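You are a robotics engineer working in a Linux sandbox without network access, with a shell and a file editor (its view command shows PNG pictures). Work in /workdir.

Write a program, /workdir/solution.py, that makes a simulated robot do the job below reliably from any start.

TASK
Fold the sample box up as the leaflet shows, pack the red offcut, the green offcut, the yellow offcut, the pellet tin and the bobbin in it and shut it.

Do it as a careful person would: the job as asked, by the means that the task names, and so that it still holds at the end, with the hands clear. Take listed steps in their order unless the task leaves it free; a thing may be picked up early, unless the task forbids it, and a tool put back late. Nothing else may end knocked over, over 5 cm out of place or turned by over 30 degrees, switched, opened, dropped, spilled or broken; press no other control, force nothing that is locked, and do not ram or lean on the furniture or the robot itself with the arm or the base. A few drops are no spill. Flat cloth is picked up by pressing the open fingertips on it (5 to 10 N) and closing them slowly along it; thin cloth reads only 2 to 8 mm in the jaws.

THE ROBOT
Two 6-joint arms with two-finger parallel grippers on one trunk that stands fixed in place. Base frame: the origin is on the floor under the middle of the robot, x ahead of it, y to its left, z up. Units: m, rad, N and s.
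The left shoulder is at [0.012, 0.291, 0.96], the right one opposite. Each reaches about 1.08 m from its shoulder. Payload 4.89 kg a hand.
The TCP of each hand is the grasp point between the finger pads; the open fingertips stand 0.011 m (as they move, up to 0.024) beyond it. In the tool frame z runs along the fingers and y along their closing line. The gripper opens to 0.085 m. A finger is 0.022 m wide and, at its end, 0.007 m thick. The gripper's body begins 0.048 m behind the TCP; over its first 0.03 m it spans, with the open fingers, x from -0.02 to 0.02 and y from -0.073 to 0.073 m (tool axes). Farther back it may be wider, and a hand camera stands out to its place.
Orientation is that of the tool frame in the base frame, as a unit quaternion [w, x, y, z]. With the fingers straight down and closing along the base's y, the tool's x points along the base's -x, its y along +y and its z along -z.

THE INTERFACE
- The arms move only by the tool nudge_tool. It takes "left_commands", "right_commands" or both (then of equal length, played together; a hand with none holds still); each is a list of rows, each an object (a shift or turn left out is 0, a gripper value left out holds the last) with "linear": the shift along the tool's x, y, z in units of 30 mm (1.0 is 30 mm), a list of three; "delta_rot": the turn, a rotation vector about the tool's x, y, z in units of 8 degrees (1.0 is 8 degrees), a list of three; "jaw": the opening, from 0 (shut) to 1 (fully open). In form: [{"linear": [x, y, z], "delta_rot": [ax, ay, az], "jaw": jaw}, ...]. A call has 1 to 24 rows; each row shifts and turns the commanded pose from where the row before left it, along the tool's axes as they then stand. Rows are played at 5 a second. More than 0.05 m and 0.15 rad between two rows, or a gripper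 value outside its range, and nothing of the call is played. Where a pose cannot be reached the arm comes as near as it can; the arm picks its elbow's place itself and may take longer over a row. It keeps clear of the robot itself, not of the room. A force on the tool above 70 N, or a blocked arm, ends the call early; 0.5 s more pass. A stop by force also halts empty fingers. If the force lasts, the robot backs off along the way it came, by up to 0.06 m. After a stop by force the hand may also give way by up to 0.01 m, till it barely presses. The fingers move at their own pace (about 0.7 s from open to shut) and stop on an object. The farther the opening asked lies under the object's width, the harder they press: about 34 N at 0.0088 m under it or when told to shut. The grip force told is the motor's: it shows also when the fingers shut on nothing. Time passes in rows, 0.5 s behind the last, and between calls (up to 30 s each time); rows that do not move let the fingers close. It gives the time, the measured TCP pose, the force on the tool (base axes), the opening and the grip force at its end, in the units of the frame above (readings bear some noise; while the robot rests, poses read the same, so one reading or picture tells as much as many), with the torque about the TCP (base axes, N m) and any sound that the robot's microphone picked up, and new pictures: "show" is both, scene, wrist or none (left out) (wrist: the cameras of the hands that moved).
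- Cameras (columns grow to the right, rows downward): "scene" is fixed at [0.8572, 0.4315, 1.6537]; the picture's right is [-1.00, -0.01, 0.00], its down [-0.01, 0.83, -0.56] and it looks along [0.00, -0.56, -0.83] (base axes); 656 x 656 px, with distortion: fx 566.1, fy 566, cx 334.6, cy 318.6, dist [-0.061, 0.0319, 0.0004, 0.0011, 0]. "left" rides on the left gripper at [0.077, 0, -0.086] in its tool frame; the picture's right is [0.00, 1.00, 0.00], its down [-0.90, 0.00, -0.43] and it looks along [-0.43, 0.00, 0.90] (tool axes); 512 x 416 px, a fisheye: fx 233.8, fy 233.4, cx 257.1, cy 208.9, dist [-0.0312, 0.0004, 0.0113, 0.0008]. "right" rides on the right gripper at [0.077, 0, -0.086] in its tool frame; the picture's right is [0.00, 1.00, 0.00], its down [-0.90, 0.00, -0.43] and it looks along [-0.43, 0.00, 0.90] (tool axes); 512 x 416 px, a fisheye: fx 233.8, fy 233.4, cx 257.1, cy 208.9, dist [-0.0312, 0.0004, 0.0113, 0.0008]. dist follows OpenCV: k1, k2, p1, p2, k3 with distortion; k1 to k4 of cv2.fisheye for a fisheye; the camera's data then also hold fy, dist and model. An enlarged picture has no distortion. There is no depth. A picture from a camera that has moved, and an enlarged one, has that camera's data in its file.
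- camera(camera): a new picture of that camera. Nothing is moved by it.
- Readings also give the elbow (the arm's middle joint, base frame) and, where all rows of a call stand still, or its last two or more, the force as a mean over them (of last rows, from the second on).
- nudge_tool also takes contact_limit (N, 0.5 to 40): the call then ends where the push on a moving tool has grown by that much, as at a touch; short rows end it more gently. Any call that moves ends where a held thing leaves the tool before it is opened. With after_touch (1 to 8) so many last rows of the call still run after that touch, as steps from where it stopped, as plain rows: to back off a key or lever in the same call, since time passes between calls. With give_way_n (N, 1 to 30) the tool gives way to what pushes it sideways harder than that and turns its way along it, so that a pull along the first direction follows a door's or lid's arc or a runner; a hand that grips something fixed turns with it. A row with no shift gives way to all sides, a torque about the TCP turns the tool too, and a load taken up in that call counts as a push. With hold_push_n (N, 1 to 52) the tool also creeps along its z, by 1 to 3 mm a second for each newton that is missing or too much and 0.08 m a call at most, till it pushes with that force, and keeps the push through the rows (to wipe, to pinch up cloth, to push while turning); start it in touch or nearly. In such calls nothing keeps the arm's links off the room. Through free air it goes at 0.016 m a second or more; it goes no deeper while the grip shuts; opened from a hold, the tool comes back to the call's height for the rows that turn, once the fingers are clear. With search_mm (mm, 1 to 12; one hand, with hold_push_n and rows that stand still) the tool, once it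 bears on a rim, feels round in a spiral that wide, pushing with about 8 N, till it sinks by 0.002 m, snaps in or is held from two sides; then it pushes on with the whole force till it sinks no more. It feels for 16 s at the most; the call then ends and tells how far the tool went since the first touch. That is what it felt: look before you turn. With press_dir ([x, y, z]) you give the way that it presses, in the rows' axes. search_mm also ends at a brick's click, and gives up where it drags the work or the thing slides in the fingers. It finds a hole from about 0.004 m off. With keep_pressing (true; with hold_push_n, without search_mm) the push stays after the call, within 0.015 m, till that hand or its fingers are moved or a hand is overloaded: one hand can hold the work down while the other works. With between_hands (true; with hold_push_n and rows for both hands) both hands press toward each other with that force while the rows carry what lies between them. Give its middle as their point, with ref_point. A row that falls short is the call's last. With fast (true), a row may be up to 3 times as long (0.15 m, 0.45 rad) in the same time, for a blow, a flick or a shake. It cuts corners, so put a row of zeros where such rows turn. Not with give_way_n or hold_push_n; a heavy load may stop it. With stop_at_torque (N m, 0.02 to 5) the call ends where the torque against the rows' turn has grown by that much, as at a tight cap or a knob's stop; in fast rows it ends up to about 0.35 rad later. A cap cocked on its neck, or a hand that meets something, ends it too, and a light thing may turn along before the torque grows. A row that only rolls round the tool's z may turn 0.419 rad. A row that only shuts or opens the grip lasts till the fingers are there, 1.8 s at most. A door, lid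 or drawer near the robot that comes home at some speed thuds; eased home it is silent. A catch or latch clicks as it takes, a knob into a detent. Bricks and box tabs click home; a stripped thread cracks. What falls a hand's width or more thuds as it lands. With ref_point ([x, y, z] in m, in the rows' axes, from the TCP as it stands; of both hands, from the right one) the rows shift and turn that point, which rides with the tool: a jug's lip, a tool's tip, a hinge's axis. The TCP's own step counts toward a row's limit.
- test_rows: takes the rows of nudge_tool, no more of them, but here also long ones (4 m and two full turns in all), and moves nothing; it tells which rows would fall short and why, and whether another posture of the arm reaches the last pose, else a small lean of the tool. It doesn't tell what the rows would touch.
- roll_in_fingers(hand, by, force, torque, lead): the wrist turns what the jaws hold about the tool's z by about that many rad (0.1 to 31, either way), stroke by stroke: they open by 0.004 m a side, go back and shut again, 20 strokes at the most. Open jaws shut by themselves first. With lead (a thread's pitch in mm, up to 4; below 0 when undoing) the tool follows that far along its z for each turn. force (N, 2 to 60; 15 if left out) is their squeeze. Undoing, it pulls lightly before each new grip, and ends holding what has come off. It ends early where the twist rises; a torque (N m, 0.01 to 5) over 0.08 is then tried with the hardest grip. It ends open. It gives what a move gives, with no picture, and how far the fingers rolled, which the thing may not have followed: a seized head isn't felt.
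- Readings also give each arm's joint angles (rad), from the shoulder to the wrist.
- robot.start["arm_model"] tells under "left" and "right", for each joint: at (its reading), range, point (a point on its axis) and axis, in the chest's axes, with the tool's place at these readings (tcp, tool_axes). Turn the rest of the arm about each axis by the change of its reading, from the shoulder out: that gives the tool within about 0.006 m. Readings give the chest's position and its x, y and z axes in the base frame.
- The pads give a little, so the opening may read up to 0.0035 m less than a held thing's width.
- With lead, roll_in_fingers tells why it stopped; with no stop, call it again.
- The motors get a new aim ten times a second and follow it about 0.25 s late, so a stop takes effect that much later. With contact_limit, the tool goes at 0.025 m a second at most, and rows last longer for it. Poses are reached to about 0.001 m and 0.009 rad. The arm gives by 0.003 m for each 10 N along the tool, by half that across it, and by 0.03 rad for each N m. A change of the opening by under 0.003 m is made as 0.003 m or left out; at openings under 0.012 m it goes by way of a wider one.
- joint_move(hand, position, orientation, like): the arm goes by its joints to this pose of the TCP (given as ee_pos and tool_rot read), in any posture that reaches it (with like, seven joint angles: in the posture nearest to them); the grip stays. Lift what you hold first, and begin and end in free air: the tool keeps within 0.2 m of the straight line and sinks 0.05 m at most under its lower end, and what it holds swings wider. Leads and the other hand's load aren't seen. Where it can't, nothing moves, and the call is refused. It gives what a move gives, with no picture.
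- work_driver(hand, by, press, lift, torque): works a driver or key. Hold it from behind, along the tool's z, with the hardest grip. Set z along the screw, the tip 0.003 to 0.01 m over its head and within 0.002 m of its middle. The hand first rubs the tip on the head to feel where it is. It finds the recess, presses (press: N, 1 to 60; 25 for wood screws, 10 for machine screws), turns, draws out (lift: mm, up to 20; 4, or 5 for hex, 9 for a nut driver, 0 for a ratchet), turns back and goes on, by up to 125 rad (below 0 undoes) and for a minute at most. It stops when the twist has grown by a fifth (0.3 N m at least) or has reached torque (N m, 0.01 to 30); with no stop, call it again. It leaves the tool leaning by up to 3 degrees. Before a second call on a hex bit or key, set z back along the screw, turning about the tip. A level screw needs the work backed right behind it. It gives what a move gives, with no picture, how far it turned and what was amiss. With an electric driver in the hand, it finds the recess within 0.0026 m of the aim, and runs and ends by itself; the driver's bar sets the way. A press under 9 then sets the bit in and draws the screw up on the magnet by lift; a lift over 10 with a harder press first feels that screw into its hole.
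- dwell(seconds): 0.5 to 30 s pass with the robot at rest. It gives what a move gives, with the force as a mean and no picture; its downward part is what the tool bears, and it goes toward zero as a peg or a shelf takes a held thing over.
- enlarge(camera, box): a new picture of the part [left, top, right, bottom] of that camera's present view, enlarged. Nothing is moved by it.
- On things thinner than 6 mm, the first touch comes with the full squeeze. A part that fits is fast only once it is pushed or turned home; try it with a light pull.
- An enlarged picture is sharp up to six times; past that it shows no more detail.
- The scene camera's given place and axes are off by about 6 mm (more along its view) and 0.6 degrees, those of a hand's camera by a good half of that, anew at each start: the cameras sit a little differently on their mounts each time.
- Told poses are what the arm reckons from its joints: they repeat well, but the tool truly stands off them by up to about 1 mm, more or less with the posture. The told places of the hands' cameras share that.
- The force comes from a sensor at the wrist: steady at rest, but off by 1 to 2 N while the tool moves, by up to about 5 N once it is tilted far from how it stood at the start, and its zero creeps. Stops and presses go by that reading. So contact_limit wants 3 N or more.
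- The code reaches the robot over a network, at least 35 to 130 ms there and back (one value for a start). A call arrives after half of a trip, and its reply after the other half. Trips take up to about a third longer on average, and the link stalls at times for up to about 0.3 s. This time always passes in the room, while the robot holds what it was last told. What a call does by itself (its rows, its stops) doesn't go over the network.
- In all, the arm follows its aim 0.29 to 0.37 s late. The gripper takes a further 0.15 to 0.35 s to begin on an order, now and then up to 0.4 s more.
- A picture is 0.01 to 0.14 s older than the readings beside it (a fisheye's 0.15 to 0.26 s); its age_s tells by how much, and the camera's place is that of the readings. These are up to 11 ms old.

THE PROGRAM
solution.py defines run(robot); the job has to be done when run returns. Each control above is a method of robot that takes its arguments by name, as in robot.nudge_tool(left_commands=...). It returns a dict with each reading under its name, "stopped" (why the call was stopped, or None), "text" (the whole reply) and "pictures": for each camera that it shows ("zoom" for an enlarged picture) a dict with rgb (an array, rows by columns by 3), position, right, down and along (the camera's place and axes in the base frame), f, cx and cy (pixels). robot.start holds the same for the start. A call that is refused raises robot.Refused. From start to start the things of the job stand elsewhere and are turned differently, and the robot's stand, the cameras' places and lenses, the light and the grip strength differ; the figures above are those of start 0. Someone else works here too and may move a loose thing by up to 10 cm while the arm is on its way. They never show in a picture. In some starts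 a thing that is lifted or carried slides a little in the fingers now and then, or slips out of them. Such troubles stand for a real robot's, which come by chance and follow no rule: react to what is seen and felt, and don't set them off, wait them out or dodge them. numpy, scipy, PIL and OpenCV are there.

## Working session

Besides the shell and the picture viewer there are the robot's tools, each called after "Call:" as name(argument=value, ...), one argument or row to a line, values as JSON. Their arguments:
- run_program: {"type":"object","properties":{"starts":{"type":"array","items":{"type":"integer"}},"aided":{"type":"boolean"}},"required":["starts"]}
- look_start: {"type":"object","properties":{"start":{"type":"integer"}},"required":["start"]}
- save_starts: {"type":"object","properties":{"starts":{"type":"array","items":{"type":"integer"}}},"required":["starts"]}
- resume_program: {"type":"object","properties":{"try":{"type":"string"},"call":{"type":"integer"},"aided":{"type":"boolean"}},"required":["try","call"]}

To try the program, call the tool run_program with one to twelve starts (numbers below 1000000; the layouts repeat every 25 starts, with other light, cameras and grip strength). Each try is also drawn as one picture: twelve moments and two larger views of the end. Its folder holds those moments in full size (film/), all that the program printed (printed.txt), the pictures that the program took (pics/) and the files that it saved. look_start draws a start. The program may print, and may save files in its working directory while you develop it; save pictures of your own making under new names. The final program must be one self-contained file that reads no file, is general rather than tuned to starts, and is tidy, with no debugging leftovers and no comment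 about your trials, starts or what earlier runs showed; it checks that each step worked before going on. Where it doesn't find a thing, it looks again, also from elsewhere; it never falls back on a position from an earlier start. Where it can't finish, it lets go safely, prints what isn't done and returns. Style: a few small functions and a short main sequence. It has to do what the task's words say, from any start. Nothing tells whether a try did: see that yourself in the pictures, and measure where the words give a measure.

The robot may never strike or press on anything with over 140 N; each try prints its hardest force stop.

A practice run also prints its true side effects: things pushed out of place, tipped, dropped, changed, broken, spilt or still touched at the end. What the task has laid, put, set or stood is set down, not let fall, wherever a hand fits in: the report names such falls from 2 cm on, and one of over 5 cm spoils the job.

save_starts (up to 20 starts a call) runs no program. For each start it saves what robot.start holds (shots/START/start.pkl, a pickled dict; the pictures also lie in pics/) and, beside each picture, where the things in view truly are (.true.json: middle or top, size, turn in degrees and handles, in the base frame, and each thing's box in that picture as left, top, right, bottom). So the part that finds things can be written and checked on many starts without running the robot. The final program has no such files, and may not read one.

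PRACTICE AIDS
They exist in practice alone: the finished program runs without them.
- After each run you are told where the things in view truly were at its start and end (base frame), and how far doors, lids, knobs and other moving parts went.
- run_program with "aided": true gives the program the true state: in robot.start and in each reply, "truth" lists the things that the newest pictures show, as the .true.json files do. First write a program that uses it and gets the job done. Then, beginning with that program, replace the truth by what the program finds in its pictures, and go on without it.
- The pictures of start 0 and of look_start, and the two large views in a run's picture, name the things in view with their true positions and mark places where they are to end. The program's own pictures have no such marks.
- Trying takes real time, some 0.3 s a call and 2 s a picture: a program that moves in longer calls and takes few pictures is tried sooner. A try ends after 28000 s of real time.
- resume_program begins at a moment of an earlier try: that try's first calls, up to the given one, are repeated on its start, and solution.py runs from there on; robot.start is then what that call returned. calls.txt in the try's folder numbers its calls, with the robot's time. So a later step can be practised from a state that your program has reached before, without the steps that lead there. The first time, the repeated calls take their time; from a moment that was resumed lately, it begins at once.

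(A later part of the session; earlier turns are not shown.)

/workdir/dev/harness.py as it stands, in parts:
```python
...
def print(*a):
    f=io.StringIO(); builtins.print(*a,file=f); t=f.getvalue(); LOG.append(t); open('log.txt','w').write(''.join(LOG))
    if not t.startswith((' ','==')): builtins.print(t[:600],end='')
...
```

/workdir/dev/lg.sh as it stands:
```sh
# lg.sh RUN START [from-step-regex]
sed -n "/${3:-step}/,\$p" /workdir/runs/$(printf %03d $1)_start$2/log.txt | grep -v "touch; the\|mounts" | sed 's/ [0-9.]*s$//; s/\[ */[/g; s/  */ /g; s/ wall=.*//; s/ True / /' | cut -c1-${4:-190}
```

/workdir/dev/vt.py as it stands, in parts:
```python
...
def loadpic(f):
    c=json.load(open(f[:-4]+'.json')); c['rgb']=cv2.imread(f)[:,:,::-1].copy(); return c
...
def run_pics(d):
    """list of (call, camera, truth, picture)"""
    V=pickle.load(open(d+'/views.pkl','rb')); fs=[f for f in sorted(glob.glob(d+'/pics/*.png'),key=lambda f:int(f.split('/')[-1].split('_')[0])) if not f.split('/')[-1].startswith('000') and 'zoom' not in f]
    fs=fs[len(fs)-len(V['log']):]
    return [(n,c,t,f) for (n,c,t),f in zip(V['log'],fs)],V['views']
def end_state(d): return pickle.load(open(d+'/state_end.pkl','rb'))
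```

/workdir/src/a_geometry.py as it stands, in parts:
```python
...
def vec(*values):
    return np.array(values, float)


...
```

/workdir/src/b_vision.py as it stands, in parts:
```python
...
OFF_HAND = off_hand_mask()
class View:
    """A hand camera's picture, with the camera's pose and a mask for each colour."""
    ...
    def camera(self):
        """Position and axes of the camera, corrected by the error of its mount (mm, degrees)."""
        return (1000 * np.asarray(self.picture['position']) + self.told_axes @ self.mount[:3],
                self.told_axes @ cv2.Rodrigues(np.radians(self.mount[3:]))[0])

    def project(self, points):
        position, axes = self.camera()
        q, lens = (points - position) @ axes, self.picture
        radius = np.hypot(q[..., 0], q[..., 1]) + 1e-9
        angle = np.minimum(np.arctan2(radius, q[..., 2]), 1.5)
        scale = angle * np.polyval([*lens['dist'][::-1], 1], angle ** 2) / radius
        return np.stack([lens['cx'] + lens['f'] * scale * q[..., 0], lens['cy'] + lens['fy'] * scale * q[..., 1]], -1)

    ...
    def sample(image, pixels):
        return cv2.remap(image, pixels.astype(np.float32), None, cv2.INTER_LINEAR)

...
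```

Call:
run_program(
  starts=[51,54,57,59,60,61],
  aided=true,
)

```text
start 51: the program ran to its end; ended at 803 s after 347 calls; force stops 0; side effects: none; picture: runs/098_start51/film.png
truly, at the start (base frame, m): sample box middle [0.829, -0.008, 0.741], turned -3.0 degrees; red offcut middle [0.706, -0.338, 0.752], turned -75.0 degrees; sample box inside top [0.829, -0.006, 0.743], turned -3.0 degrees; green offcut middle [0.985, -0.192, 0.752], turned -164.0 degrees; yellow offcut middle [1.027, -0.373, 0.752], turned 110.0 degrees; pellet tin middle [0.928, -0.323, 0.755], turned 16.0 degrees; bobbin middle [0.738, 0.343, 0.755], turned 169.0 degrees; sample box left back ear middle [0.72, 0.104, 0.741], turned to 0.0 degrees (shut 90.0, open 0.0); sample box left side middle [0.713, -0.001, 0.741], turned to 0.0 degrees (shut 90.0, open 0.0); sample box left lid wing middle [0.736, 0.208, 0.741], turned to 0.0 degrees (shut 90.0, open 0.0); sample box left front ear middle [0.707, -0.108, 0.741], turned to -0.0 degrees (shut 90.0, open 0.0); sample box back wall middle [0.835, 0.098, 0.741], turned to -0.0 degrees (shut 90.0, open 0.0); sample box lid middle [0.841, 0.199, 0.741], turned to 0.0 degrees (shut 90.0, open 0.0); sample box inner wall middle [0.82, -0.169, 0.741], turned to 0.0 degrees (shut 90.0, open 0.0); sample box wall top middle [0.821, -0.142, 0.741], turned to -0.0 degrees (shut 90.0, open 0.0); sample box front wall middle [0.823, -0.114, 0.741], turned to -0.0 degrees (shut 90.0, open 0.0)
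truly, at the end (base frame, m): sample box middle [0.761, -0.04, 0.741], turned 1.0 degrees; sample box inside top [0.761, -0.038, 0.743], turned 1.0 degrees; sample box lid middle [0.761, -0.033, 0.787], turned to 93.9 degrees (shut 90.0, open 0.0); sample box wall top middle [0.763, -0.118, 0.79], turned to 94.6 degrees (shut 90.0, open 0.0); sample box right side middle [0.852, -0.037, 0.766], turned to 89.8 degrees (shut 90.0, open 0.0); sample box back wall middle [0.759, 0.043, 0.766], turned to 88.5 degrees (shut 90.0, open 0.0); sample box inner wall middle [0.763, -0.114, 0.766], turned to 84.5 degrees (shut 90.0, open 0.0); sample box lid flap middle [0.763, -0.11, 0.764], turned to 85.9 degrees (shut 90.0, open 0.0); sample box front wall middle [0.763, -0.121, 0.766], turned to 89.5 degrees (shut 90.0, open 0.0); sample box left lid wing middle [0.677, -0.038, 0.768], turned to 99.1 degrees (shut 90.0, open 0.0); sample box left side middle [0.669, -0.042, 0.766], turned to 89.8 degrees (shut 90.0, open 0.0); leaflet middle [1.191, -0.02, 0.873], turned -98.0 degrees
truly, parts that move: sample box left back ear turns from 90 (shut) to 0 (open) degrees: 0 at the start, -4.7 to 172.1 on the way, 95 at the end; sample box left side turns from 90 (shut) to 0 (open) degrees: 0 at the start, 0 to 136.8 on the way, 89.8 at the end; sample box left lid wing turns from 90 (shut) to 0 (open) degrees: 0 at the start, 0 to 172 on the way, 99.1 at the end; sample box left front ear turns from 90 (shut) to 0 (open) degrees: -0 at the start, -4.7 to 157 on the way, 89.6 at the end; sample box back wall turns from 90 (shut) to 0 (open) degrees: -0 at the start, -0 to 90.8 on the way, 88.5 at the end; sample box lid turns from 90 (shut) to 0 (open) degrees: 0 at the start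, -0.6 to 93.9 on the way, 93.9 at the end; sample box inner wall turns from 90 (shut) to 0 (open) degrees: 0 at the start, 0 to 108.3 on the way, 84.5 at the end; sample box wall top turns from 90 (shut) to 0 (open) degrees: -0 at the start, -0 to 96.3 on the way, 94.6 at the end
The box is folded, packed and shut.
end step 23 t=803 wall=1274

start 54: the program ran to its end; ended at 823 s after 377 calls; force stops 0; side effects: none; picture: runs/098_start54/film.png
truly, at the start (base frame, m): sample box middle [0.789, 0.085, 0.741], turned 14.0 degrees; red offcut middle [0.843, -0.242, 0.752], turned -67.0 degrees; sample box inside top [0.789, 0.087, 0.743], turned 14.0 degrees; green offcut middle [0.635, -0.114, 0.752], turned 84.0 degrees; yellow offcut middle [0.747, -0.262, 0.752], turned 76.0 degrees; pellet tin middle [0.945, -0.186, 0.755], turned 21.0 degrees; bobbin middle [0.752, 0.514, 0.755], turned -49.0 degrees; sample box left lid wing middle [0.634, 0.263, 0.741], turned to 0.0 degrees (shut 90.0, open 0.0); sample box left back ear middle [0.651, 0.159, 0.741], turned to 0.0 degrees (shut 90.0, open 0.0); sample box lid middle [0.738, 0.286, 0.741], turned to 0.0 degrees (shut 90.0, open 0.0); sample box back wall middle [0.763, 0.188, 0.741], turned to -0.0 degrees (shut 90.0, open 0.0); sample box left side middle [0.677, 0.056, 0.741], turned to 0.0 degrees (shut 90.0, open 0.0); sample box left front ear middle [0.704, -0.048, 0.741], turned to -0.0 degrees (shut 90.0, open 0.0); sample box lid flap middle [0.714, 0.38, 0.741], turned to 0.0 degrees (shut 90.0, open 0.0); sample box inner wall middle [0.83, -0.071, 0.741], turned to 0.0 degrees (shut 90.0, open 0.0); sample box wall top middle [0.823, -0.044, 0.741], turned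 to -0.0 degrees (shut 90.0, open 0.0)
truly, at the end (base frame, m): sample box inside top [0.706, 0.037, 0.743], turned 1.0 degrees; sample box lid middle [0.706, 0.041, 0.787], turned to 93.8 degrees (shut 90.0, open 0.0); sample box wall top middle [0.707, -0.044, 0.79], turned to 94.3 degrees (shut 90.0, open 0.0); sample box right side middle [0.797, 0.036, 0.766], turned to 89.7 degrees (shut 90.0, open 0.0); sample box back wall middle [0.705, 0.117, 0.766], turned to 88.5 degrees (shut 90.0, open 0.0); sample box inner wall middle [0.707, -0.04, 0.766], turned to 84.9 degrees (shut 90.0, open 0.0); sample box front wall middle [0.707, -0.047, 0.766], turned to 89.4 degrees (shut 90.0, open 0.0); sample box left lid wing middle [0.622, 0.038, 0.769], turned to 98.8 degrees (shut 90.0, open 0.0); sample box left side middle [0.614, 0.034, 0.766], turned to 89.7 degrees (shut 90.0, open 0.0); leaflet middle [1.152, 0.143, 0.873], turned -99.0 degrees
truly, parts that move: sample box left lid wing turns from 90 (shut) to 0 (open) degrees: 0 at the start, 0 to 172 on the way, 98.8 at the end; sample box left back ear turns from 90 (shut) to 0 (open) degrees: 0 at the start, -4.2 to 172.1 on the way, 94.2 at the end; sample box lid turns from 90 (shut) to 0 (open) degrees: 0 at the start, -0.6 to 93.8 on the way, 93.8 at the end; sample box back wall turns from 90 (shut) to 0 (open) degrees: -0 at the start, -0 to 90.7 on the way, 88.5 at the end; sample box left side turns from 90 (shut) to 0 (open) degrees: 0 at the start, 0 to 136.6 on the way, 89.7 at the end; sample box left front ear turns from 90 (shut) to 0 (open) degrees: -0 at the start, -4.2 to 158.3 on the way, 89.6 at the end; sample box lid flap turns from 90 (shut) to 0 (open) degrees: 0 at the start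, 0 to 106.8 on the way, 86 at the end; sample box inner wall turns from 90 (shut) to 0 (open) degrees: 0 at the start, 0 to 109.1 on the way, 84.9 at the end
packing the pellet tin: right hand stopped in row 12 (right hand): the held thing left the tool; the commanded pose is now the measured one
The box is folded, packed and shut.
end step 23 t=823 wall=1334

start 57: the program ran to its end; ended at 865 s after 381 calls; force stops 0; side effects: none; picture: runs/098_start57/film.png
truly, at the start (base frame, m): sample box middle [0.793, -0.091, 0.741], turned -18.0 degrees; red offcut middle [0.943, -0.48, 0.752], turned -101.0 degrees; sample box inside top [0.794, -0.09, 0.743], turned -18.0 degrees; green offcut middle [0.77, -0.38, 0.752], turned -103.0 degrees; yellow offcut middle [0.861, -0.381, 0.752], turned 74.0 degrees; pellet tin middle [1.107, -0.281, 0.755], turned 172.0 degrees; bobbin middle [0.967, 0.319, 0.755], turned 113.0 degrees; sample box left back ear middle [0.716, 0.045, 0.741], turned to 0.0 degrees (shut 90.0, open 0.0); sample box left side middle [0.683, -0.055, 0.741], turned to 0.0 degrees (shut 90.0, open 0.0); sample box left lid wing middle [0.758, 0.142, 0.741], turned to 0.0 degrees (shut 90.0, open 0.0); sample box back wall middle [0.826, 0.01, 0.741], turned to -0.0 degrees (shut 90.0, open 0.0); sample box lid middle [0.857, 0.106, 0.741], turned to 0.0 degrees (shut 90.0, open 0.0); sample box left front ear middle [0.649, -0.157, 0.741], turned to -0.0 degrees (shut 90.0, open 0.0); sample box inner wall middle [0.743, -0.245, 0.741], turned to 0.0 degrees (shut 90.0, open 0.0); sample box wall top middle [0.751, -0.219, 0.741], turned to -0.0 degrees (shut 90.0, open 0.0); sample box lid flap middle [0.887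, 0.197, 0.741], turned to 0.0 degrees (shut 90.0, open 0.0)
truly, at the end (base frame, m): sample box middle [0.753, -0.059, 0.741], turned -5.0 degrees; sample box inside top [0.753, -0.057, 0.743], turned -5.0 degrees; sample box lid middle [0.754, -0.053, 0.787], turned to 93.7 degrees (shut 90.0, open 0.0); sample box wall top middle [0.747, -0.137, 0.79], turned to 92.8 degrees (shut 90.0, open 0.0); sample box right side middle [0.845, -0.067, 0.766], turned to 89.6 degrees (shut 90.0, open 0.0); sample box back wall middle [0.76, 0.023, 0.766], turned to 88.6 degrees (shut 90.0, open 0.0); sample box inner wall middle [0.747, -0.134, 0.766], turned to 86.3 degrees (shut 90.0, open 0.0); sample box front wall middle [0.747, -0.141, 0.766], turned to 89.4 degrees (shut 90.0, open 0.0); sample box left lid wing middle [0.67, -0.049, 0.769], turned to 99.1 degrees (shut 90.0, open 0.0); sample box left side middle [0.662, -0.052, 0.766], turned to 89.7 degrees (shut 90.0, open 0.0); leaflet middle [1.169, 0.018, 0.873], turned -99.0 degrees
truly, parts that move: sample box left back ear turns from 90 (shut) to 0 (open) degrees: 0 at the start, -6.3 to 172.1 on the way, 93.8 at the end; sample box left side turns from 90 (shut) to 0 (open) degrees: 0 at the start, 0 to 137.6 on the way, 89.7 at the end; sample box left lid wing turns from 90 (shut) to 0 (open) degrees: 0 at the start, 0 to 172 on the way, 99.1 at the end; sample box back wall turns from 90 (shut) to 0 (open) degrees: -0 at the start, -0 to 90.7 on the way, 88.6 at the end; sample box lid turns from 90 (shut) to 0 (open) degrees: 0 at the start, -0.6 to 93.7 on the way, 93.7 at the end; sample box left front ear turns from 90 (shut) to 0 (open) degrees: -0 at the start, -6.4 to 156.4 on the way,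 89.6 at the end; sample box inner wall turns from 90 (shut) to 0 (open) degrees: 0 at the start, 0 to 108.6 on the way, 86.3 at the end; sample box wall top turns from 90 (shut) to 0 (open) degrees: -0 at the start, -0 to 97.5 on the way, 92.8 at the end
making room: left hand stopped in row 5 (left hand): the held thing left the tool; the commanded pose is now the measured one
packing the bobbin: right hand stopped in row 8 (right hand): the held thing left the tool; the commanded pose is now the measured one
The box is folded, packed and shut.
end step 23 t=865 wall=1332

start 59: the program ran to its end; ended at 779 s after 358 calls; force stops 0; side effects: none; picture: runs/098_start59/film.png
truly, at the start (base frame, m): sample box middle [0.796, 0.021, 0.741], turned -17.0 degrees; red offcut middle [0.921, -0.354, 0.752], turned -99.0 degrees; sample box inside top [0.797, 0.023, 0.743], turned -17.0 degrees; green offcut middle [0.804, -0.366, 0.752], turned -125.0 degrees; yellow offcut middle [0.659, -0.224, 0.752], turned 71.0 degrees; pellet tin middle [0.881, -0.25, 0.755], turned 40.0 degrees; bobbin middle [0.792, 0.391, 0.755], turned -14.0 degrees; sample box inner wall middle [0.749, -0.133, 0.741], turned to 0.0 degrees (shut 90.0, open 0.0); sample box wall top middle [0.757, -0.107, 0.741], turned to -0.0 degrees (shut 90.0, open 0.0); sample box left front ear middle [0.654, -0.048, 0.741], turned to -0.0 degrees (shut 90.0, open 0.0); sample box front wall middle [0.765, -0.08, 0.741], turned to -0.0 degrees (shut 90.0, open 0.0); sample box left back ear middle [0.716, 0.156, 0.741], turned to 0.0 degrees (shut 90.0, open 0.0); sample box left side middle [0.685, 0.055, 0.741], turned to 0.0 degrees (shut 90.0, open 0.0); sample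 box left lid wing middle [0.756, 0.253, 0.741], turned to 0.0 degrees (shut 90.0, open 0.0); sample box right front ear middle [0.876, -0.115, 0.741], turned to -0.0 degrees (shut 90.0, open 0.0)
truly, at the end (base frame, m): sample box middle [0.698, 0.036, 0.741], turned 0.0 degrees; sample box inside top [0.698, 0.037, 0.743], turned 0.0 degrees; sample box lid middle [0.698, 0.042, 0.788], turned to 93.6 degrees (shut 90.0, open 0.0); sample box wall top middle [0.698, -0.043, 0.79], turned to 92.7 degrees (shut 90.0, open 0.0); sample box right side middle [0.79, 0.035, 0.766], turned to 89.6 degrees (shut 90.0, open 0.0); sample box back wall middle [0.699, 0.118, 0.766], turned to 88.6 degrees (shut 90.0, open 0.0); sample box inner wall middle [0.698, -0.039, 0.766], turned to 86.5 degrees (shut 90.0, open 0.0); sample box lid flap middle [0.698, -0.035, 0.764], turned to 86.3 degrees (shut 90.0, open 0.0); sample box front wall middle [0.698, -0.046, 0.766], turned to 89.4 degrees (shut 90.0, open 0.0); sample box left lid wing middle [0.614, 0.04, 0.769], turned to 98.8 degrees (shut 90.0, open 0.0); sample box left side middle [0.607, 0.036, 0.766], turned to 89.6 degrees (shut 90.0, open 0.0); leaflet middle [1.156, 0.031, 0.873], turned -94.0 degrees
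truly, parts that move: sample box inner wall turns from 90 (shut) to 0 (open) degrees: 0 at the start, 0 to 109.1 on the way, 86.5 at the end; sample box wall top turns from 90 (shut) to 0 (open) degrees: -0 at the start, -0 to 96.6 on the way, 92.7 at the end; sample box left front ear turns from 90 (shut) to 0 (open) degrees: -0 at the start, -4.1 to 157.4 on the way, 89.6 at the end; sample box front wall turns from 90 (shut) to 0 (open) degrees: -0 at the start, -0.1 to 90.5 on the way, 89.4 at the end; sample box left back ear turns from 90 (shut) to 0 (open) degrees: 0 at the start, -4.1 to 172.1 on the way, 93.2 at the end; sample box left side turns from 90 (shut) to 0 (open) degrees: 0 at the start, 0 to 136.5 on the way, 89.6 at the end; sample box left lid wing turns from 90 (shut) to 0 (open) degrees: 0 at the start, 0 to 172 on the way, 98.8 at the end; sample box right front ear turns from 90 (shut) to 0 (open) degrees: -0 at the start, -4.2 to 157 on the way, 89.6 at the end
The box is folded, packed and shut.
end step 23 t=779 wall=1224

start 60: the program ran to its end; ended at 783 s after 336 calls; force stops 0; side effects: none; picture: runs/098_start60/film.png
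truly, at the start (base frame, m): sample box middle [0.797, -0.114, 0.741], turned -14.0 degrees; red offcut middle [0.726, -0.403, 0.752], turned 46.0 degrees; sample box inside top [0.798, -0.113, 0.743], turned -14.0 degrees; green offcut middle [0.874, -0.32, 0.752], turned -132.0 degrees; yellow offcut middle [0.977, -0.311, 0.752], turned 41.0 degrees; pellet tin middle [0.829, -0.445, 0.755], turned 136.0 degrees; bobbin middle [0.825, 0.391, 0.755], turned -117.0 degrees; sample box left lid wing middle [0.745, 0.115, 0.741], turned to 0.0 degrees (shut 90.0, open 0.0); sample box left back ear middle [0.71, 0.016, 0.741], turned to 0.0 degrees (shut 90.0, open 0.0); sample box left side middle [0.684, -0.086, 0.741], turned to 0.0 degrees (shut 90.0, open 0.0); sample box inner wall middle [0.758, -0.271, 0.741], turned to 0.0 degrees (shut 90.0, open 0.0); sample box left front ear middle [0.659, -0.191, 0.741], turned to -0.0 degrees (shut 90.0, open 0.0); sample box wall top middle [0.765, -0.245, 0.741], turned to -0.0 degrees (shut 90.0, open 0.0); sample box lid middle [0.847, 0.087, 0.741], turned to 0.0 degrees (shut 90.0, open 0.0); sample box back wall middle [0.823, -0.011, 0.741], turned to -0.0 degrees (shut 90.0, open 0.0); sample box lid flap middle [0.87, 0.18, 0.741], turned to 0.0 degrees (shut 90.0, open 0.0)
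truly, at the end (base frame, m): sample box middle [0.712, -0.043, 0.741], turned -1.0 degrees; sample box inside top [0.712, -0.042, 0.743], turned -1.0 degrees; sample box lid middle [0.712, -0.037, 0.788], turned to 93.8 degrees (shut 90.0, open 0.0); sample box wall top middle [0.711, -0.122, 0.79], turned to 92.6 degrees (shut 90.0, open 0.0); sample box right side middle [0.804, -0.045, 0.766], turned to 89.7 degrees (shut 90.0, open 0.0); sample box back wall middle [0.713, 0.039, 0.766], turned to 88.3 degrees (shut 90.0, open 0.0); sample box inner wall middle [0.711, -0.118, 0.766], turned to 86.6 degrees (shut 90.0, open 0.0); sample box front wall middle [0.711, -0.125, 0.766], turned to 89.4 degrees (shut 90.0, open 0.0); sample box left lid wing middle [0.628, -0.038, 0.769], turned to 99.0 degrees (shut 90.0, open 0.0); sample box left side middle [0.62, -0.042, 0.766], turned to 89.7 degrees (shut 90.0, open 0.0); leaflet middle [1.118, 0.0, 0.873], turned -91.0 degrees
truly, parts that move: sample box left lid wing turns from 90 (shut) to 0 (open) degrees: 0 at the start, 0 to 172 on the way, 99 at the end; sample box left back ear turns from 90 (shut) to 0 (open) degrees: 0 at the start, -5.7 to 172.1 on the way, 94.5 at the end; sample box left side turns from 90 (shut) to 0 (open) degrees: 0 at the start, 0 to 137.3 on the way, 89.7 at the end; sample box inner wall turns from 90 (shut) to 0 (open) degrees: 0 at the start, 0 to 108.7 on the way, 86.6 at the end; sample box left front ear turns from 90 (shut) to 0 (open) degrees: -0 at the start, -5.7 to 160.8 on the way, 89.6 at the end; sample box wall top turns from 90 (shut) to 0 (open) degrees: -0 at the start, -0 to 97.4 on the way, 92.6 at the end; sample box lid turns from 90 (shut) to 0 (open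) degrees: 0 at the start, -0.6 to 93.8 on the way, 93.8 at the end; sample box back wall turns from 90 (shut) to 0 (open) degrees: -0 at the start, -0 to 90.7 on the way, 88.3 at the end
The box is folded, packed and shut.
end step 23 t=783 wall=1245

start 61: the program ran to its end; ended at 812 s after 354 calls; force stops 0; side effects: none; picture: runs/098_start61/film.png
truly, at the start (base frame, m): sample box middle [0.766, -0.072, 0.741], turned -10.0 degrees; red offcut middle [0.895, -0.326, 0.752], turned 33.0 degrees; sample box inside top [0.766, -0.07, 0.743], turned -10.0 degrees; green offcut middle [0.727, -0.332, 0.752], turned 91.0 degrees; yellow offcut middle [1.073, -0.358, 0.752], turned 34.0 degrees; pellet tin middle [0.669, -0.271, 0.755], turned -109.0 degrees; bobbin middle [0.763, 0.338, 0.755], turned -58.0 degrees; sample box left back ear middle [0.671, 0.053, 0.741], turned to 0.0 degrees (shut 90.0, open 0.0); sample box inner wall middle [0.738, -0.231, 0.741], turned to 0.0 degrees (shut 90.0, open 0.0); sample box left lid wing middle [0.699, 0.154, 0.741], turned to 0.0 degrees (shut 90.0, open 0.0); sample box left side middle [0.652, -0.051, 0.741], turned to -0.0 degrees (shut 90.0, open 0.0); sample box wall top middle [0.743, -0.204, 0.741], turned to -0.0 degrees (shut 90.0, open 0.0); sample box front wall middle [0.748, -0.176, 0.741], turned to -0.0 degrees (shut 90.0, open 0.0); sample box left front ear middle [0.633, -0.157, 0.741], turned to -0.0 degrees (shut 90.0, open 0.0); sample box back wall middle [0.785, 0.033, 0.741], turned to -0.0 degrees (shut 90.0, open 0.0); sample box right front ear middle [0.862, -0.198, 0.741], turned to -0.0 degrees (shut 90.0, open 0.0)
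truly, at the end (base frame, m): sample box middle [0.759, -0.037, 0.741], turned -6.0 degrees; sample box inside top [0.759, -0.035, 0.743], turned -6.0 degrees; sample box lid middle [0.76, -0.031, 0.788], turned to 93.1 degrees (shut 90.0, open 0.0); sample box wall top middle [0.751, -0.115, 0.79], turned to 93.6 degrees (shut 90.0, open 0.0); sample box right side middle [0.85, -0.046, 0.766], turned to 89.6 degrees (shut 90.0, open 0.0); sample box back wall middle [0.767, 0.045, 0.766], turned to 88.7 degrees (shut 90.0, open 0.0); sample box lid flap middle [0.752, -0.107, 0.765], turned to 86.8 degrees (shut 90.0, open 0.0); sample box inner wall middle [0.751, -0.111, 0.766], turned to 85.5 degrees (shut 90.0, open 0.0); sample box front wall middle [0.75, -0.118, 0.766], turned to 89.4 degrees (shut 90.0, open 0.0); sample box left lid wing middle [0.676, -0.025, 0.769], turned to 98.9 degrees (shut 90.0, open 0.0); sample box left side middle [0.668, -0.027, 0.766], turned to 89.6 degrees (shut 90.0, open 0.0); leaflet middle [1.107, 0.112, 0.873], turned -78.0 degrees
truly, parts that move: sample box left back ear turns from 90 (shut) to 0 (open) degrees: 0 at the start, -7 to 172 on the way, 95.3 at the end; sample box inner wall turns from 90 (shut) to 0 (open) degrees: 0 at the start, 0 to 109.9 on the way, 85.5 at the end; sample box left lid wing turns from 90 (shut) to 0 (open) degrees: 0 at the start, 0 to 172 on the way, 98.9 at the end; sample box left side turns from 90 (shut) to 0 (open) degrees: -0 at the start, -0 to 138 on the way, 89.6 at the end; sample box wall top turns from 90 (shut) to 0 (open) degrees: -0 at the start, -0 to 97.6 on the way, 93.6 at the end; sample box front wall turns from 90 (shut) to 0 (open) degrees: -0 at the start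, -0.1 to 90.5 on the way, 89.4 at the end; sample box left front ear turns from 90 (shut) to 0 (open) degrees: -0 at the start, -7 to 160.4 on the way, 89.6 at the end; sample box back wall turns from 90 (shut) to 0 (open) degrees: -0 at the start, -0 to 90.7 on the way, 88.7 at the end
The box is folded, packed and shut.
end step 23 t=812 wall=1286
```

```bash
cd /workdir && sh dev/lg.sh 98 54 "step 20" | grep -v offcut | head -24; echo; sh dev/lg.sh 98 57 "step 21" | grep -v offcut | head -22; for s in 51 54 57 59 60 61; do grep -B7 "== step 22" runs/098_start$s/log.txt | grep -E "tin|bobbin" | tail -2 | cut -c1-90; done
```

```text
== step 20 packing the pellet tin call 317 t=696
 [317] look r [705.2 37.9 0. ] err [-0.2 -0.8 -1. ] mis 0.001 (138, 0.88) bw=36 flap=57/59
 grasp right head 0 lean 8 roll 0 open 64 depth 4.0
 pellet tin 0.89 [945.7 -186.2 739. ] 0 err [0.7 -0.2] 
 grasp right head 0 lean 8 roll 0 open 64 depth 4.0
 [324] stop: stopped in row 12 (right hand): the held thing left the tool; the commanded pose is now th
packing the pellet tin: right hand stopped in row 12 (right hand): the held thing left the tool; the commanded pose is now the measured one
 [328] look r [705.3 37.5 0.1] err [-0.1 -1.1 -0.9] mis 0.001 (136, 0.88) bw=36 flap=57/59
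 pellet tin 0.84 [758.5 -81.1 739. ] 0 err [-1.5 -1.1] 
 pellet tin 0.83 [759.2 -80.7 739. ] 0 err [-0.8 -0.7] 
 grasp right head 285 lean 0 roll 0 open 64 depth 4.0
 pellet tin 0.82 [758.7 -80.7 739. ] 0 err [-1.3 -0.7] 
 grasp right head 285 lean 0 roll 0 open 64 depth 4.0
 [344] look r [705.5 38. 0.2] err [0.1 -0.7 -0.8] mis 0.001 (137, 0.86) bw=36 flap=57/59
 pellet tin 0.96 [759.7 70.4 742. ] 0 err [1.7 -0.6] 
== step 21 packing the bobbin call 344 t=749
 [344] look r [705.5 38. 0.2] err [0.1 -0.7 -0.8] mis 0.001 (137, 0.86) bw=36 flap=57/59
 pellet tin 0.96 [759.7 70.4 742. ] 0 err [1.7 -0.6] 
 grasp right head 0 lean 0 roll 0 open 66 depth 4.0
 bobbin 0.95 [877.1 -143.3 739. ] 0 err [-0.9 -0.3] 
 grasp right head 0 lean 0 roll 0 open 66 depth 4.0
 [357] look r [705.5 37.9 0.2] err [0.1 -0.8 -0.8] mis 0.001 (136, 0.84) bw=36 flap=57/59
 pellet tin 0.95 [759.7 71.5 742. ] 0 err [1.7 -0.5] 
 bobbin 0.96 [759. 7.7 742. ] 0 err [-0. -0.3] 

== step 21 packing the bobbin call 332 t=762
 [332] look r [753.3 -55.9 -4.7] err [0. 0. -0.4] mis 0.000 (142, 0.87) bw=33 flap=54/60
 pellet tin 0.92 [808.4 -26.8 742.9] 0 err [0.4 1.2] 
 grasp right head -5 lean 0 roll 0 open 66 depth 4.0
 bobbin 0.91 [712.4 -302.3 739.9] 0 err [-1.6 0.7] 
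 grasp right head -5 lean 0 roll 0 open 66 depth 4.0
 [339] stop: stopped in row 8 (right hand): the held thing left the tool; the commanded pose is now the
packing the bobbin: right hand stopped in row 8 (right hand): the held thing left the tool; the commanded pose is now the measured one
 [342] look r [753.9 -56.2 -4.8] err [0.6 -0.2 -0.4] mis 0.000 (136, 0.83) bw=33 flap=53/60
 pellet tin 0.90 [809. -27.1 742.9] 0 err [1. 0.9] 
 bobbin 0.72 [756.2 -231.1 739.9] 0 err [-0.8 1.9] 
 bobbin 0.68 [756.1 -228.7 739.9] 0 err [-0.9 4.3] 
 grasp right head -5 lean 0 roll 0 open 66 depth 4.0
 bobbin 0.91 [755.4 -232.1 739.9] 0 err [-1.6 0.9] 
 grasp right head -5 lean 0 roll 0 open 66 depth 4.0
 [359] look r [753.4 -56.2 -4.8] err [0.1 -0.3 -0.5] mis 0.000 (134, 0.82) bw=33 flap=53/60
 pellet tin 0.91 [809.1 -27.1 742.9] 0 err [1.1 0.9] 
 bobbin 0.95 [804.6 -90.4 742.9] 0 err [0.6 0.6] 
== step 22 shutting the lid call 359 t=811
 [362] look l False [753.4 -56.2 -4.8] err [-0. -0.1 -0.6] mis 0.012 (220, 0.93) bw=33 lid=0/-0 flap=53/60
 [364] look l [753.5 -56. -5.2] err [0.2 -0.1 -0.9] mis 0.010 (220, 0.79) bw=22 lid=13 flap=49
 [372] look r [753.1 -57.1 -4.5] err [-0.3 1.1 0.3] mis 0.000 (140, 0.92) bw=90/91 lid=64/63 flap=49/60
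    bobbin 0.97 [814.1 -65.6 742.8] 0 err [0.1 0.4] 
== step 22 shutting the lid call 327 t=753 wall=1178
    bobbin 0.96 [759.    7.7 742. ] 0 err [-0.  -0.3] 
== step 22 shutting the lid call 357 t=774 wall=1241
    bobbin 0.95 [804.6 -90.4 742.9] 0 err [0.6 0.6] 
== step 22 shutting the lid call 359 t=811 wall=1230
    bobbin 0.96 [751.6   9.4 742.8] 0 err [-0.4  0.4] 
== step 22 shutting the lid call 338 t=729 wall=1131
    bobbin 0.95 [763.9 -71.6 743.1] 0 err [-0.1  1.4] 
== step 22 shutting the lid call 314 t=728 wall=1147
    bobbin 0.95 [810.9 -68.8 742.9] 0 err [0.9 1.2] 
== step 22 shutting the lid call 334 t=762 wall=1192
```

```bash
cd /workdir && for d in runs/08[134]_start* runs/09[5-8]_start*; do [ -f $d/log.txt ] && echo "$(basename $d) $(sed -n '/shutting the lid call/,$p' $d/log.txt | grep look | sed -E 's/.*look (.) (True|False).*mis ([0-9.]+) \(([0-9]+), ([0-9.]+)\).*/\1:\2:\3:\4:\5/' | tr '\n' ' ')"; done; echo; echo all False looks:; grep -H "look . False" runs/08[134]_start*/log.txt runs/09[5-8]_start*/log.txt | cut -c1-200; cat dev/showmask.py
```

```text
081_start25 
081_start26 l:True:0.006:184:0.88 r:True:0.000:91:0.89 l:True:0.000:176:0.84 
081_start27 l:True:0.007:171:0.78 r:True:0.000:135:0.91 l:True:0.000:170:0.9 
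081_start28 l:True:0.007:175:0.81 r:True:0.000:116:0.92 l:True:0.000:174:0.94 
081_start29 l:True:0.006:228:0.93 r:True:0.000:141:0.93 l:True:0.000:189:0.81 
081_start30 l:True:0.006:180:0.88 r:True:0.000:129:0.95 l:True:0.000:201:0.82 
083_start12 
083_start13 
083_start16 
083_start17 
083_start37 
083_start50 
084_start12 l:True:0.006:189:0.86 r:True:0.000:132:0.9 l:True:0.000:155:0.84 
084_start16 l:True:0.005:162:0.79 r:True:0.000:106:0.9 l:True:0.000:167:0.89 
084_start17 l:True:0.005:169:0.84 r:True:0.000:95:0.88 l:True:0.000:156:0.85 
084_start25 l:True:0.006:212:0.95 r:True:0.000:125:0.93 l:True:0.000:192:0.79 
084_start41 l:True:0.005:224:0.93 r:True:0.000:131:0.94 l:True:0.000:181:0.83 
084_start42 l:True:0.010:203:0.94 r:True:0.000:97:0.88 l:True:0.000:193:0.84 
095_start0 l:True:0.007:210:0.9 r:True:0.000:122:0.9 l:True:0.000:171:0.77 
095_start2 l:True:0.010:177:0.81 r:True:0.000:95:0.86 l:True:0.000:160:0.85 
095_start3 l:True:0.005:187:0.91 r:True:0.000:140:0.93 l:True:0.000:162:0.87 
095_start5 
095_start6 l:True:0.005:187:0.81 r:True:0.000:133:0.96 l:True:0.000:158:0.84 
095_start8 
096_start5 l:True:0.009:195:0.87 r:True:0.000:138:0.95 l:True:0.000:160:0.88 
097_start8 l:True:0.008:180:0.9 r:True:0.000:102:0.9 l:True:0.000:162:0.87 
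098_start51 l:True:0.007:166:0.8 r:True:0.000:115:0.93 l:True:0.000:164:0.89 
098_start54 l:True:0.012:180:0.82 r:True:0.000:131:0.87 l:True:0.000:200:0.81 
098_start57 l:False:0.012:220:0.93 l:True:0.010:220:0.79 r:True:0.000:140:0.92 l:True:0.000:172:0.88 
098_start59 l:True:0.010:185:0.86 r:True:0.000:128:0.9 l:True:0.000:204:0.82 
098_start60 l:False:0.014:177:0.83 l:True:0.010:199:0.86 r:True:0.000:138:0.91 l:True:0.000:170:0.92 
098_start61 l:True:0.008:213:0.89 r:True:0.000:150:0.92 l:True:0.000:175:0.9 

all False looks:
runs/081_start26/log.txt:  [6] look r False [834.  -10.4  -3.1] err [ 4.9 -2.5  0.3] mis 0.017 (88, 0.55)  0.5s
runs/083_start12/log.txt:  [3] look l False [780.   0.   0.] err [ 32.6 209.   22.7] mis 1.811 (114, 0.5)  0.8s
runs/083_start17/log.txt:  [6] look l False [765.1 225.1  32.8] err [ 3.1  2.3 -0.2] mis 0.005 (76, 0.38)  0.4s
runs/083_start37/log.txt:  [3] look l False [780.   0.   0.] err [ 32.6 208.9  22.8] mis 1.836 (190, 0.82)  0.8s
runs/084_start12/log.txt:  [3] look l False [780.   0.   0.] err [ 32.6 209.   22.7] mis 1.825 (114, 0.49)  1.1s
runs/084_start12/log.txt:  [206] look l False [696.  -91.7  -0.3] err [-0.2  1.3  0.4] mis 0.058 (91, 0.88) bw=38/39 flap=21/21 nbe=96/95 fbe=98/96 1.1s
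runs/084_start17/log.txt:  [6] look l False [765.1 225.2  32.8] err [ 3.   2.3 -0.2] mis 0.006 (79, 0.39)  0.6s
runs/095_start5/log.txt:  [303] look r False [707.4 -28.6   2.2] err [-1.4  1.1  0.1] mis 0.300 (16, 0.94) floor=33 bw=33 flap=19/21 nbe=95 nw=99/99 fbe=98 0.8s
runs/095_start5/log.txt:  [305] look r False [707.4 -28.6   2.2] err [-1.4  1.1  0.1] mis 0.354 (34, 0.77) floor=33 bw=33 flap=19/21 nbe=95 nw=99/99 fbe=98 1.0s
runs/098_start54/log.txt:  [6] look l False [790.4  85.   14.2] err [ 0.9 -0.3 -0.2] mis 0.008 (82, 0.64)  0.6s
runs/098_start57/log.txt:  [362] look l False [753.4 -56.2  -4.8] err [-0.  -0.1 -0.6] mis 0.012 (220, 0.93) bw=33 lid=0/-0 flap=53/60 3.0s
runs/098_start60/log.txt:  [317] look l False [711.1 -40.4  -1.2] err [-0.6  0.3 -0.9] mis 0.014 (177, 0.83) bw=37 lid=0/-0 flap=53/58 3.0s
exec(open('/workdir/dev/vt.py').read())
COL={'table':(200,120,60),'card':(60,170,220),'grey':(128,128,128),'red':(0,0,255),'green':(0,200,0),'yellow':(0,255,255),'blue':(255,0,0)}
ims=[]
for a in sys.argv[1:]:
    r,s,c=a.split(':'); d=run_dir(r,s); pics,views=run_pics(d)
    v=[v for v in views if v[0]==int(c)][0]; f=[p for p in pics if p[0]==int(c)][0][3]
    view=View(loadpic(f),v[2],v[3],v[5]); box=Box(v[4],v[5],v[6])
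    m=np.zeros((416,512,3),np.uint8)
    for n,col in COL.items(): m[view.mask[n]>0]=col
    sil=view.silhouette(box); m[(sil-cv2.erode(sil,np.ones((3,3))))>0]=255
    ims.append(np.hstack([draw(view,box,1.4),cv2.resize(m,None,fx=1.4,fy=1.4,interpolation=cv2.INTER_NEAREST)]))
cv2.imwrite('/workdir/pics/sheet.png',np.vstack(ims))
```

```bash
cd /workdir && python3 dev/showmask.py 98:60:317 98:60:319
```

```text
(no output)
```

View /workdir/pics/sheet.png

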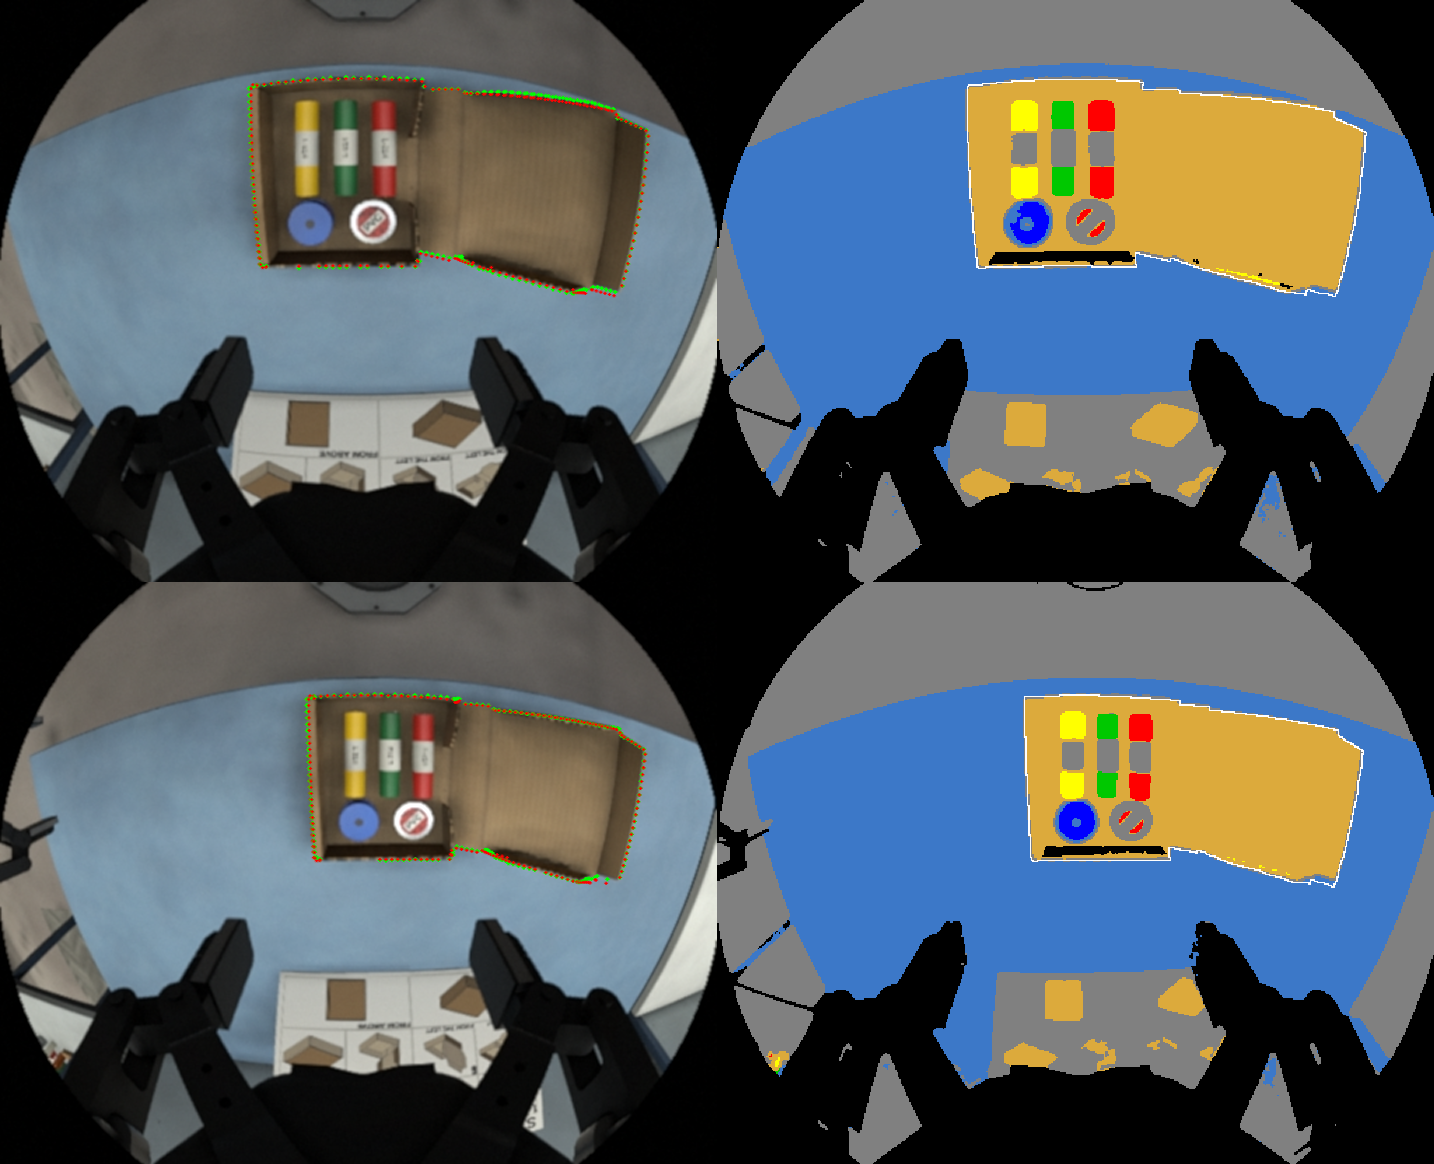

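```bash
cd /workdir && cat dev/vt.py; grep -h "^    bobbin" runs/0[89]*_start*/log.txt | awk '$2>0.3 && $2<0.75' | wc -l;  grep -H "^    bobbin" runs/08[134]_start*/log.txt runs/09[5-8]_start*/log.txt | awk '$3>0.2 && $3<0.75' | cut -c1-120 | head -30
```

```text
import json,glob,pickle,time,sys
exec(open('/workdir/src/a_geometry.py').read()+open('/workdir/src/b_vision.py').read())
np.set_printoptions(suppress=True,precision=2,linewidth=200)
def loadpic(f):
    c=json.load(open(f[:-4]+'.json')); c['rgb']=cv2.imread(f)[:,:,::-1].copy(); return c
PIV={'left side':(-91.3,0),'right side':(91.3,0),'front wall':(0,-81.5),'back wall':(0,81.5),'lid':(0,130.5),'lid flap':(0,283.5),'left lid wing':(-86.8,207.2),'right lid wing':(86.8,207.2),'wall top':(0,-130.4),'inner wall':(0,-137.5)}
def true_pose(truth):
    T={t['name'].replace('sample box','').strip():t for t in truth}; b=T['']
    a=[(0,0)]; w=[b['centre'][:2]]
    for n,v in PIV.items():
        if n in T and abs(T[n]['pivot'][2]-0.7415)<0.0011: a.append(v); w.append(T[n]['pivot'][:2])
    a=np.array(a)/1000; w=np.array(w); za=(a-a.mean(0))@[1,1j]; zw=(w-w.mean(0))@[1,1j]
    num=np.sum(zw*np.conj(za))+0.004*np.exp(1j*np.radians(b['yaw'])); yaw=np.angle(num)
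    c=w.mean(0)@[1,1j]-(a.mean(0)@[1,1j])*np.exp(1j*yaw)
    return vec(1000*c.real,1000*c.imag,np.degrees(yaw))
def draw(view,box,k=3,reach=3):
    im=cv2.resize(view.picture['rgb'][:,:,::-1],None,fx=k,fy=k,interpolation=cv2.INTER_CUBIC); fr=box.frames()
    P=lambda p: tuple(np.round(((p+.5)*k-.5)*16).astype(int))
    for n,flat,px,nm in view.edge_matches(box,reach):
        for a,b in zip(view.project(flat@fr[n][0].T+fr[n][1]),px):
            cv2.circle(im,P(b),24,(0,255,0),-1,cv2.LINE_AA,4); cv2.circle(im,P(a),16,(0,0,255),-1,cv2.LINE_AA,4)
    return im
def run_dir(run,start=None): return sorted(glob.glob(f'/workdir/runs/{int(run):03d}_start{"*" if start is None else start}'))[0]
def run_pics(d):
    """list of (call, camera, truth, picture)"""
    V=pickle.load(open(d+'/views.pkl','rb')); fs=[f for f in sorted(glob.glob(d+'/pics/*.png'),key=lambda f:int(f.split('/')[-1].split('_')[0])) if not f.split('/')[-1].startswith('000') and 'zoom' not in f]
    fs=fs[len(fs)-len(V['log']):]
    return [(n,c,t,f) for (n,c,t),f in zip(V['log'],fs)],V['views']
def end_state(d): return pickle.load(open(d+'/state_end.pkl','rb'))
7
runs/083_start17/log.txt:    bobbin 0.61 [844.2 656.7 740.2] 0 err [-3.8 -6.3] 
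runs/084_start17/log.txt:    bobbin 0.71 [840.6 659.2 740.2] 0 err [-7.4 -3.8] 
runs/095_start3/log.txt:    bobbin 0.58 [ 884.9 -199.   740.4] 0 err [-1.1  0. ] 
runs/095_start5/log.txt:    bobbin 0.59 [888.2 271.8 740.3] 0 err [ 5.2 -3.2] 
runs/098_start54/log.txt:    bobbin 0.74 [754.9 516.9 739. ] 0 err [2.9 2.9] 
runs/098_start57/log.txt:    bobbin 0.72 [ 756.2 -231.1  739.9] 0 err [-0.8  1.9] 
runs/098_start57/log.txt:    bobbin 0.68 [ 756.1 -228.7  739.9] 0 err [-0.9  4.3] 
```

```bash
cd /workdir && cat > dev/blue.py <<'EOF'
exec(open('/workdir/dev/vt.py').read())
D=vec(-0.2,0.45); D/=np.linalg.norm(D)
rows=[]
for d in sorted(glob.glob('/workdir/runs/08[14]_start*')+glob.glob('/workdir/runs/09[58]_start*')+glob.glob('/workdir/runs/078_start*')):
    pics,views=run_pics(d); S=end_state(d); H={h['name']:h for h in S['hands']}; out=[]; tb=[]
    for n,c,T,f in pics:
        t=[t for t in T or [] if t['name']=='bobbin']
        if not t or c not in H: continue
        p=1000*np.array(t[0]['centre'])+15*Z
        v=View(loadpic(f),H[c]['mount'],H[c]['tint'],740)
        px=v.project(p[None])[0]
        if not(40<px[0]<470 and 20<px[1]<195) or np.linalg.norm(v.camera()[0]-p)>450: continue
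        a=np.linspace(0,6.28,30); ring=np.array([[p+r*vec(np.cos(b),np.sin(b),0) for b in a] for r in (9,12,15,18)])
        rgb=v.picture['rgb'].astype(np.float32)+4; sm=cv2.GaussianBlur(rgb,(0,0),0.6); hue=(np.log(sm[...,::2]/sm[...,1:2])-v.tint).astype(np.float32)
        h=v.sample(hue,v.project(ring)).reshape(-1,2)
        out.append((np.median(h@D),n,c[0],np.median(h,0)))
        bare=(cv2.erode(((v.mask['table']+v.mask['blue'])>0).astype(np.uint8),np.ones((7,7)))>0)&(np.hypot(*(np.indices((416,512))[::-1]-px[:,None,None]))>45)&(OFF_HAND>0)
        tb.append(((hue[bare]@D>0.16).mean(),(hue[bare]@D>0.2).mean()))
    out.sort(key=lambda o:o[0])
    print(d.split('/')[-1],len(out),' '.join(f'{o[0]:.2f}@{o[1]}{o[2]}' for o in out[:4]),out[0][3],'med %.2f'%np.median([o[0] for o in out]),'table>',100*np.max(tb,0))
EOF
python3 dev/blue.py
```

```text
078_start10 7 -0.54@313l 0.38@296l 0.54@204l 0.54@211l [ 0.38 -0.42] med 0.54 table> [0. 0.]
078_start11 8 -0.52@342l 0.36@211l 0.37@213l 0.37@231l [ 0.37 -0.41] med 0.37 table> [0.89 0.57]
078_start6 2 -0.53@340l 0.46@323l [ 0.36 -0.41] med -0.03 table> [0. 0.]
078_start7 9 -0.51@322l 0.43@305l 0.60@211l 0.60@204l [ 0.37 -0.4 ] med 0.60 table> [0. 0.]
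078_start8 10 -0.54@318l -0.04@44l 0.00@107l 0.02@98l [ 0.37 -0.42] med 0.15 table> [0. 0.]
078_start9 6 0.34@228l 0.34@204l 0.35@217l 0.35@235l [-0.15  0.31] med 0.35 table> [0. 0.]
081_start25 9 0.51@220l 0.55@165l 0.55@180l 0.62@136l [-0.24  0.45] med 0.63 table> [0. 0.]
081_start26 11 -0.52@333l 0.34@14r 0.36@215l 0.36@233l [ 0.36 -0.41] med 0.37 table> [1.28 0.76]
081_start27 2 -0.52@330l 0.44@313l [ 0.36 -0.41] med -0.04 table> [0. 0.]
081_start28 2 -0.53@340l 0.43@323l [ 0.36 -0.42] med -0.05 table> [0. 0.]
081_start29 2 -0.52@368l 0.38@351l [ 0.35 -0.42] med -0.07 table> [0. 0.]
081_start30 6 -0.53@329l 0.37@312l 0.52@200l 0.52@222l [ 0.37 -0.42] med 0.52 table> [0. 0.]
084_start12 8 -0.52@352l 0.28@320r 0.28@299r 0.40@335l [ 0.36 -0.41] med 0.40 table> [1.34 0.81]
084_start16 13 -0.53@342l 0.34@309r 0.34@262r 0.34@250r [ 0.35 -0.42] med 0.36 table> [1.05 0.58]
084_start17 8 -0.53@371l 0.34@182r 0.34@192r 0.36@201r [ 0.37 -0.42] med 0.37 table> [0. 0.]
084_start25 3 -0.53@353l 0.36@264r 0.40@336l [ 0.36 -0.41] med 0.36 table> [0. 0.]
084_start41 7 -0.52@354l 0.37@25l 0.37@3l 0.49@337l [ 0.36 -0.41] med 0.49 table> [0.79 0.43]
084_start42 4 -0.53@387l 0.29@370l 0.65@320r 0.76@344r [ 0.36 -0.42] med 0.47 table> [0. 0.]
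095_start0 15 -0.52@366l 0.28@177r 0.31@332r 0.32@282r [ 0.35 -0.41] med 0.37 table> [0. 0.]
095_start2 16 -0.52@400l 0.28@317r 0.28@368r 0.28@356r [ 0.36 -0.41] med 0.34 table> [0.01 0.  ]
095_start3 20 -0.53@357l 0.34@313r 0.36@301r 0.39@340l [ 0.36 -0.41] med 0.49 table> [0. 0.]
095_start5 7 0.51@224l 0.52@209l 0.57@163l 0.58@145l [-0.3   0.43] med 0.58 table> [0. 0.]
095_start6 21 -0.52@428l 0.29@392r 0.30@333r 0.30@345r [ 0.36 -0.41] med 0.37 table> [0.02 0.  ]
095_start8 5 0.30@208l 0.30@219l 0.37@256l 0.37@226l [-0.08  0.3 ] med 0.37 table> [1.89 0.9 ]
098_start51 10 -0.56@347l 0.27@174r 0.28@165r 0.28@155r [ 0.38 -0.44] med 0.33 table> [1.77 0.87]
098_start54 18 -0.55@377l 0.32@360l 0.37@319r 0.38@330r [ 0.35 -0.44] med 0.55 table> [0. 0.]
098_start57 15 -0.53@381l 0.25@179r 0.26@346r 0.27@362l [ 0.35 -0.43] med 0.28 table> [0. 0.]
098_start59 8 -0.56@358l 0.32@20r 0.34@341l 0.34@182r [ 0.36 -0.45] med 0.34 table> [0. 0.]
098_start60 12 -0.56@336l 0.28@317l 0.33@319l 0.44@161r [ 0.38 -0.45] med 0.55 table> [0. 0.]
098_start61 6 -0.56@354l 0.32@3l 0.34@337l 0.39@25l [ 0.35 -0.45] med 0.37 table> [0.77 0.47]
```

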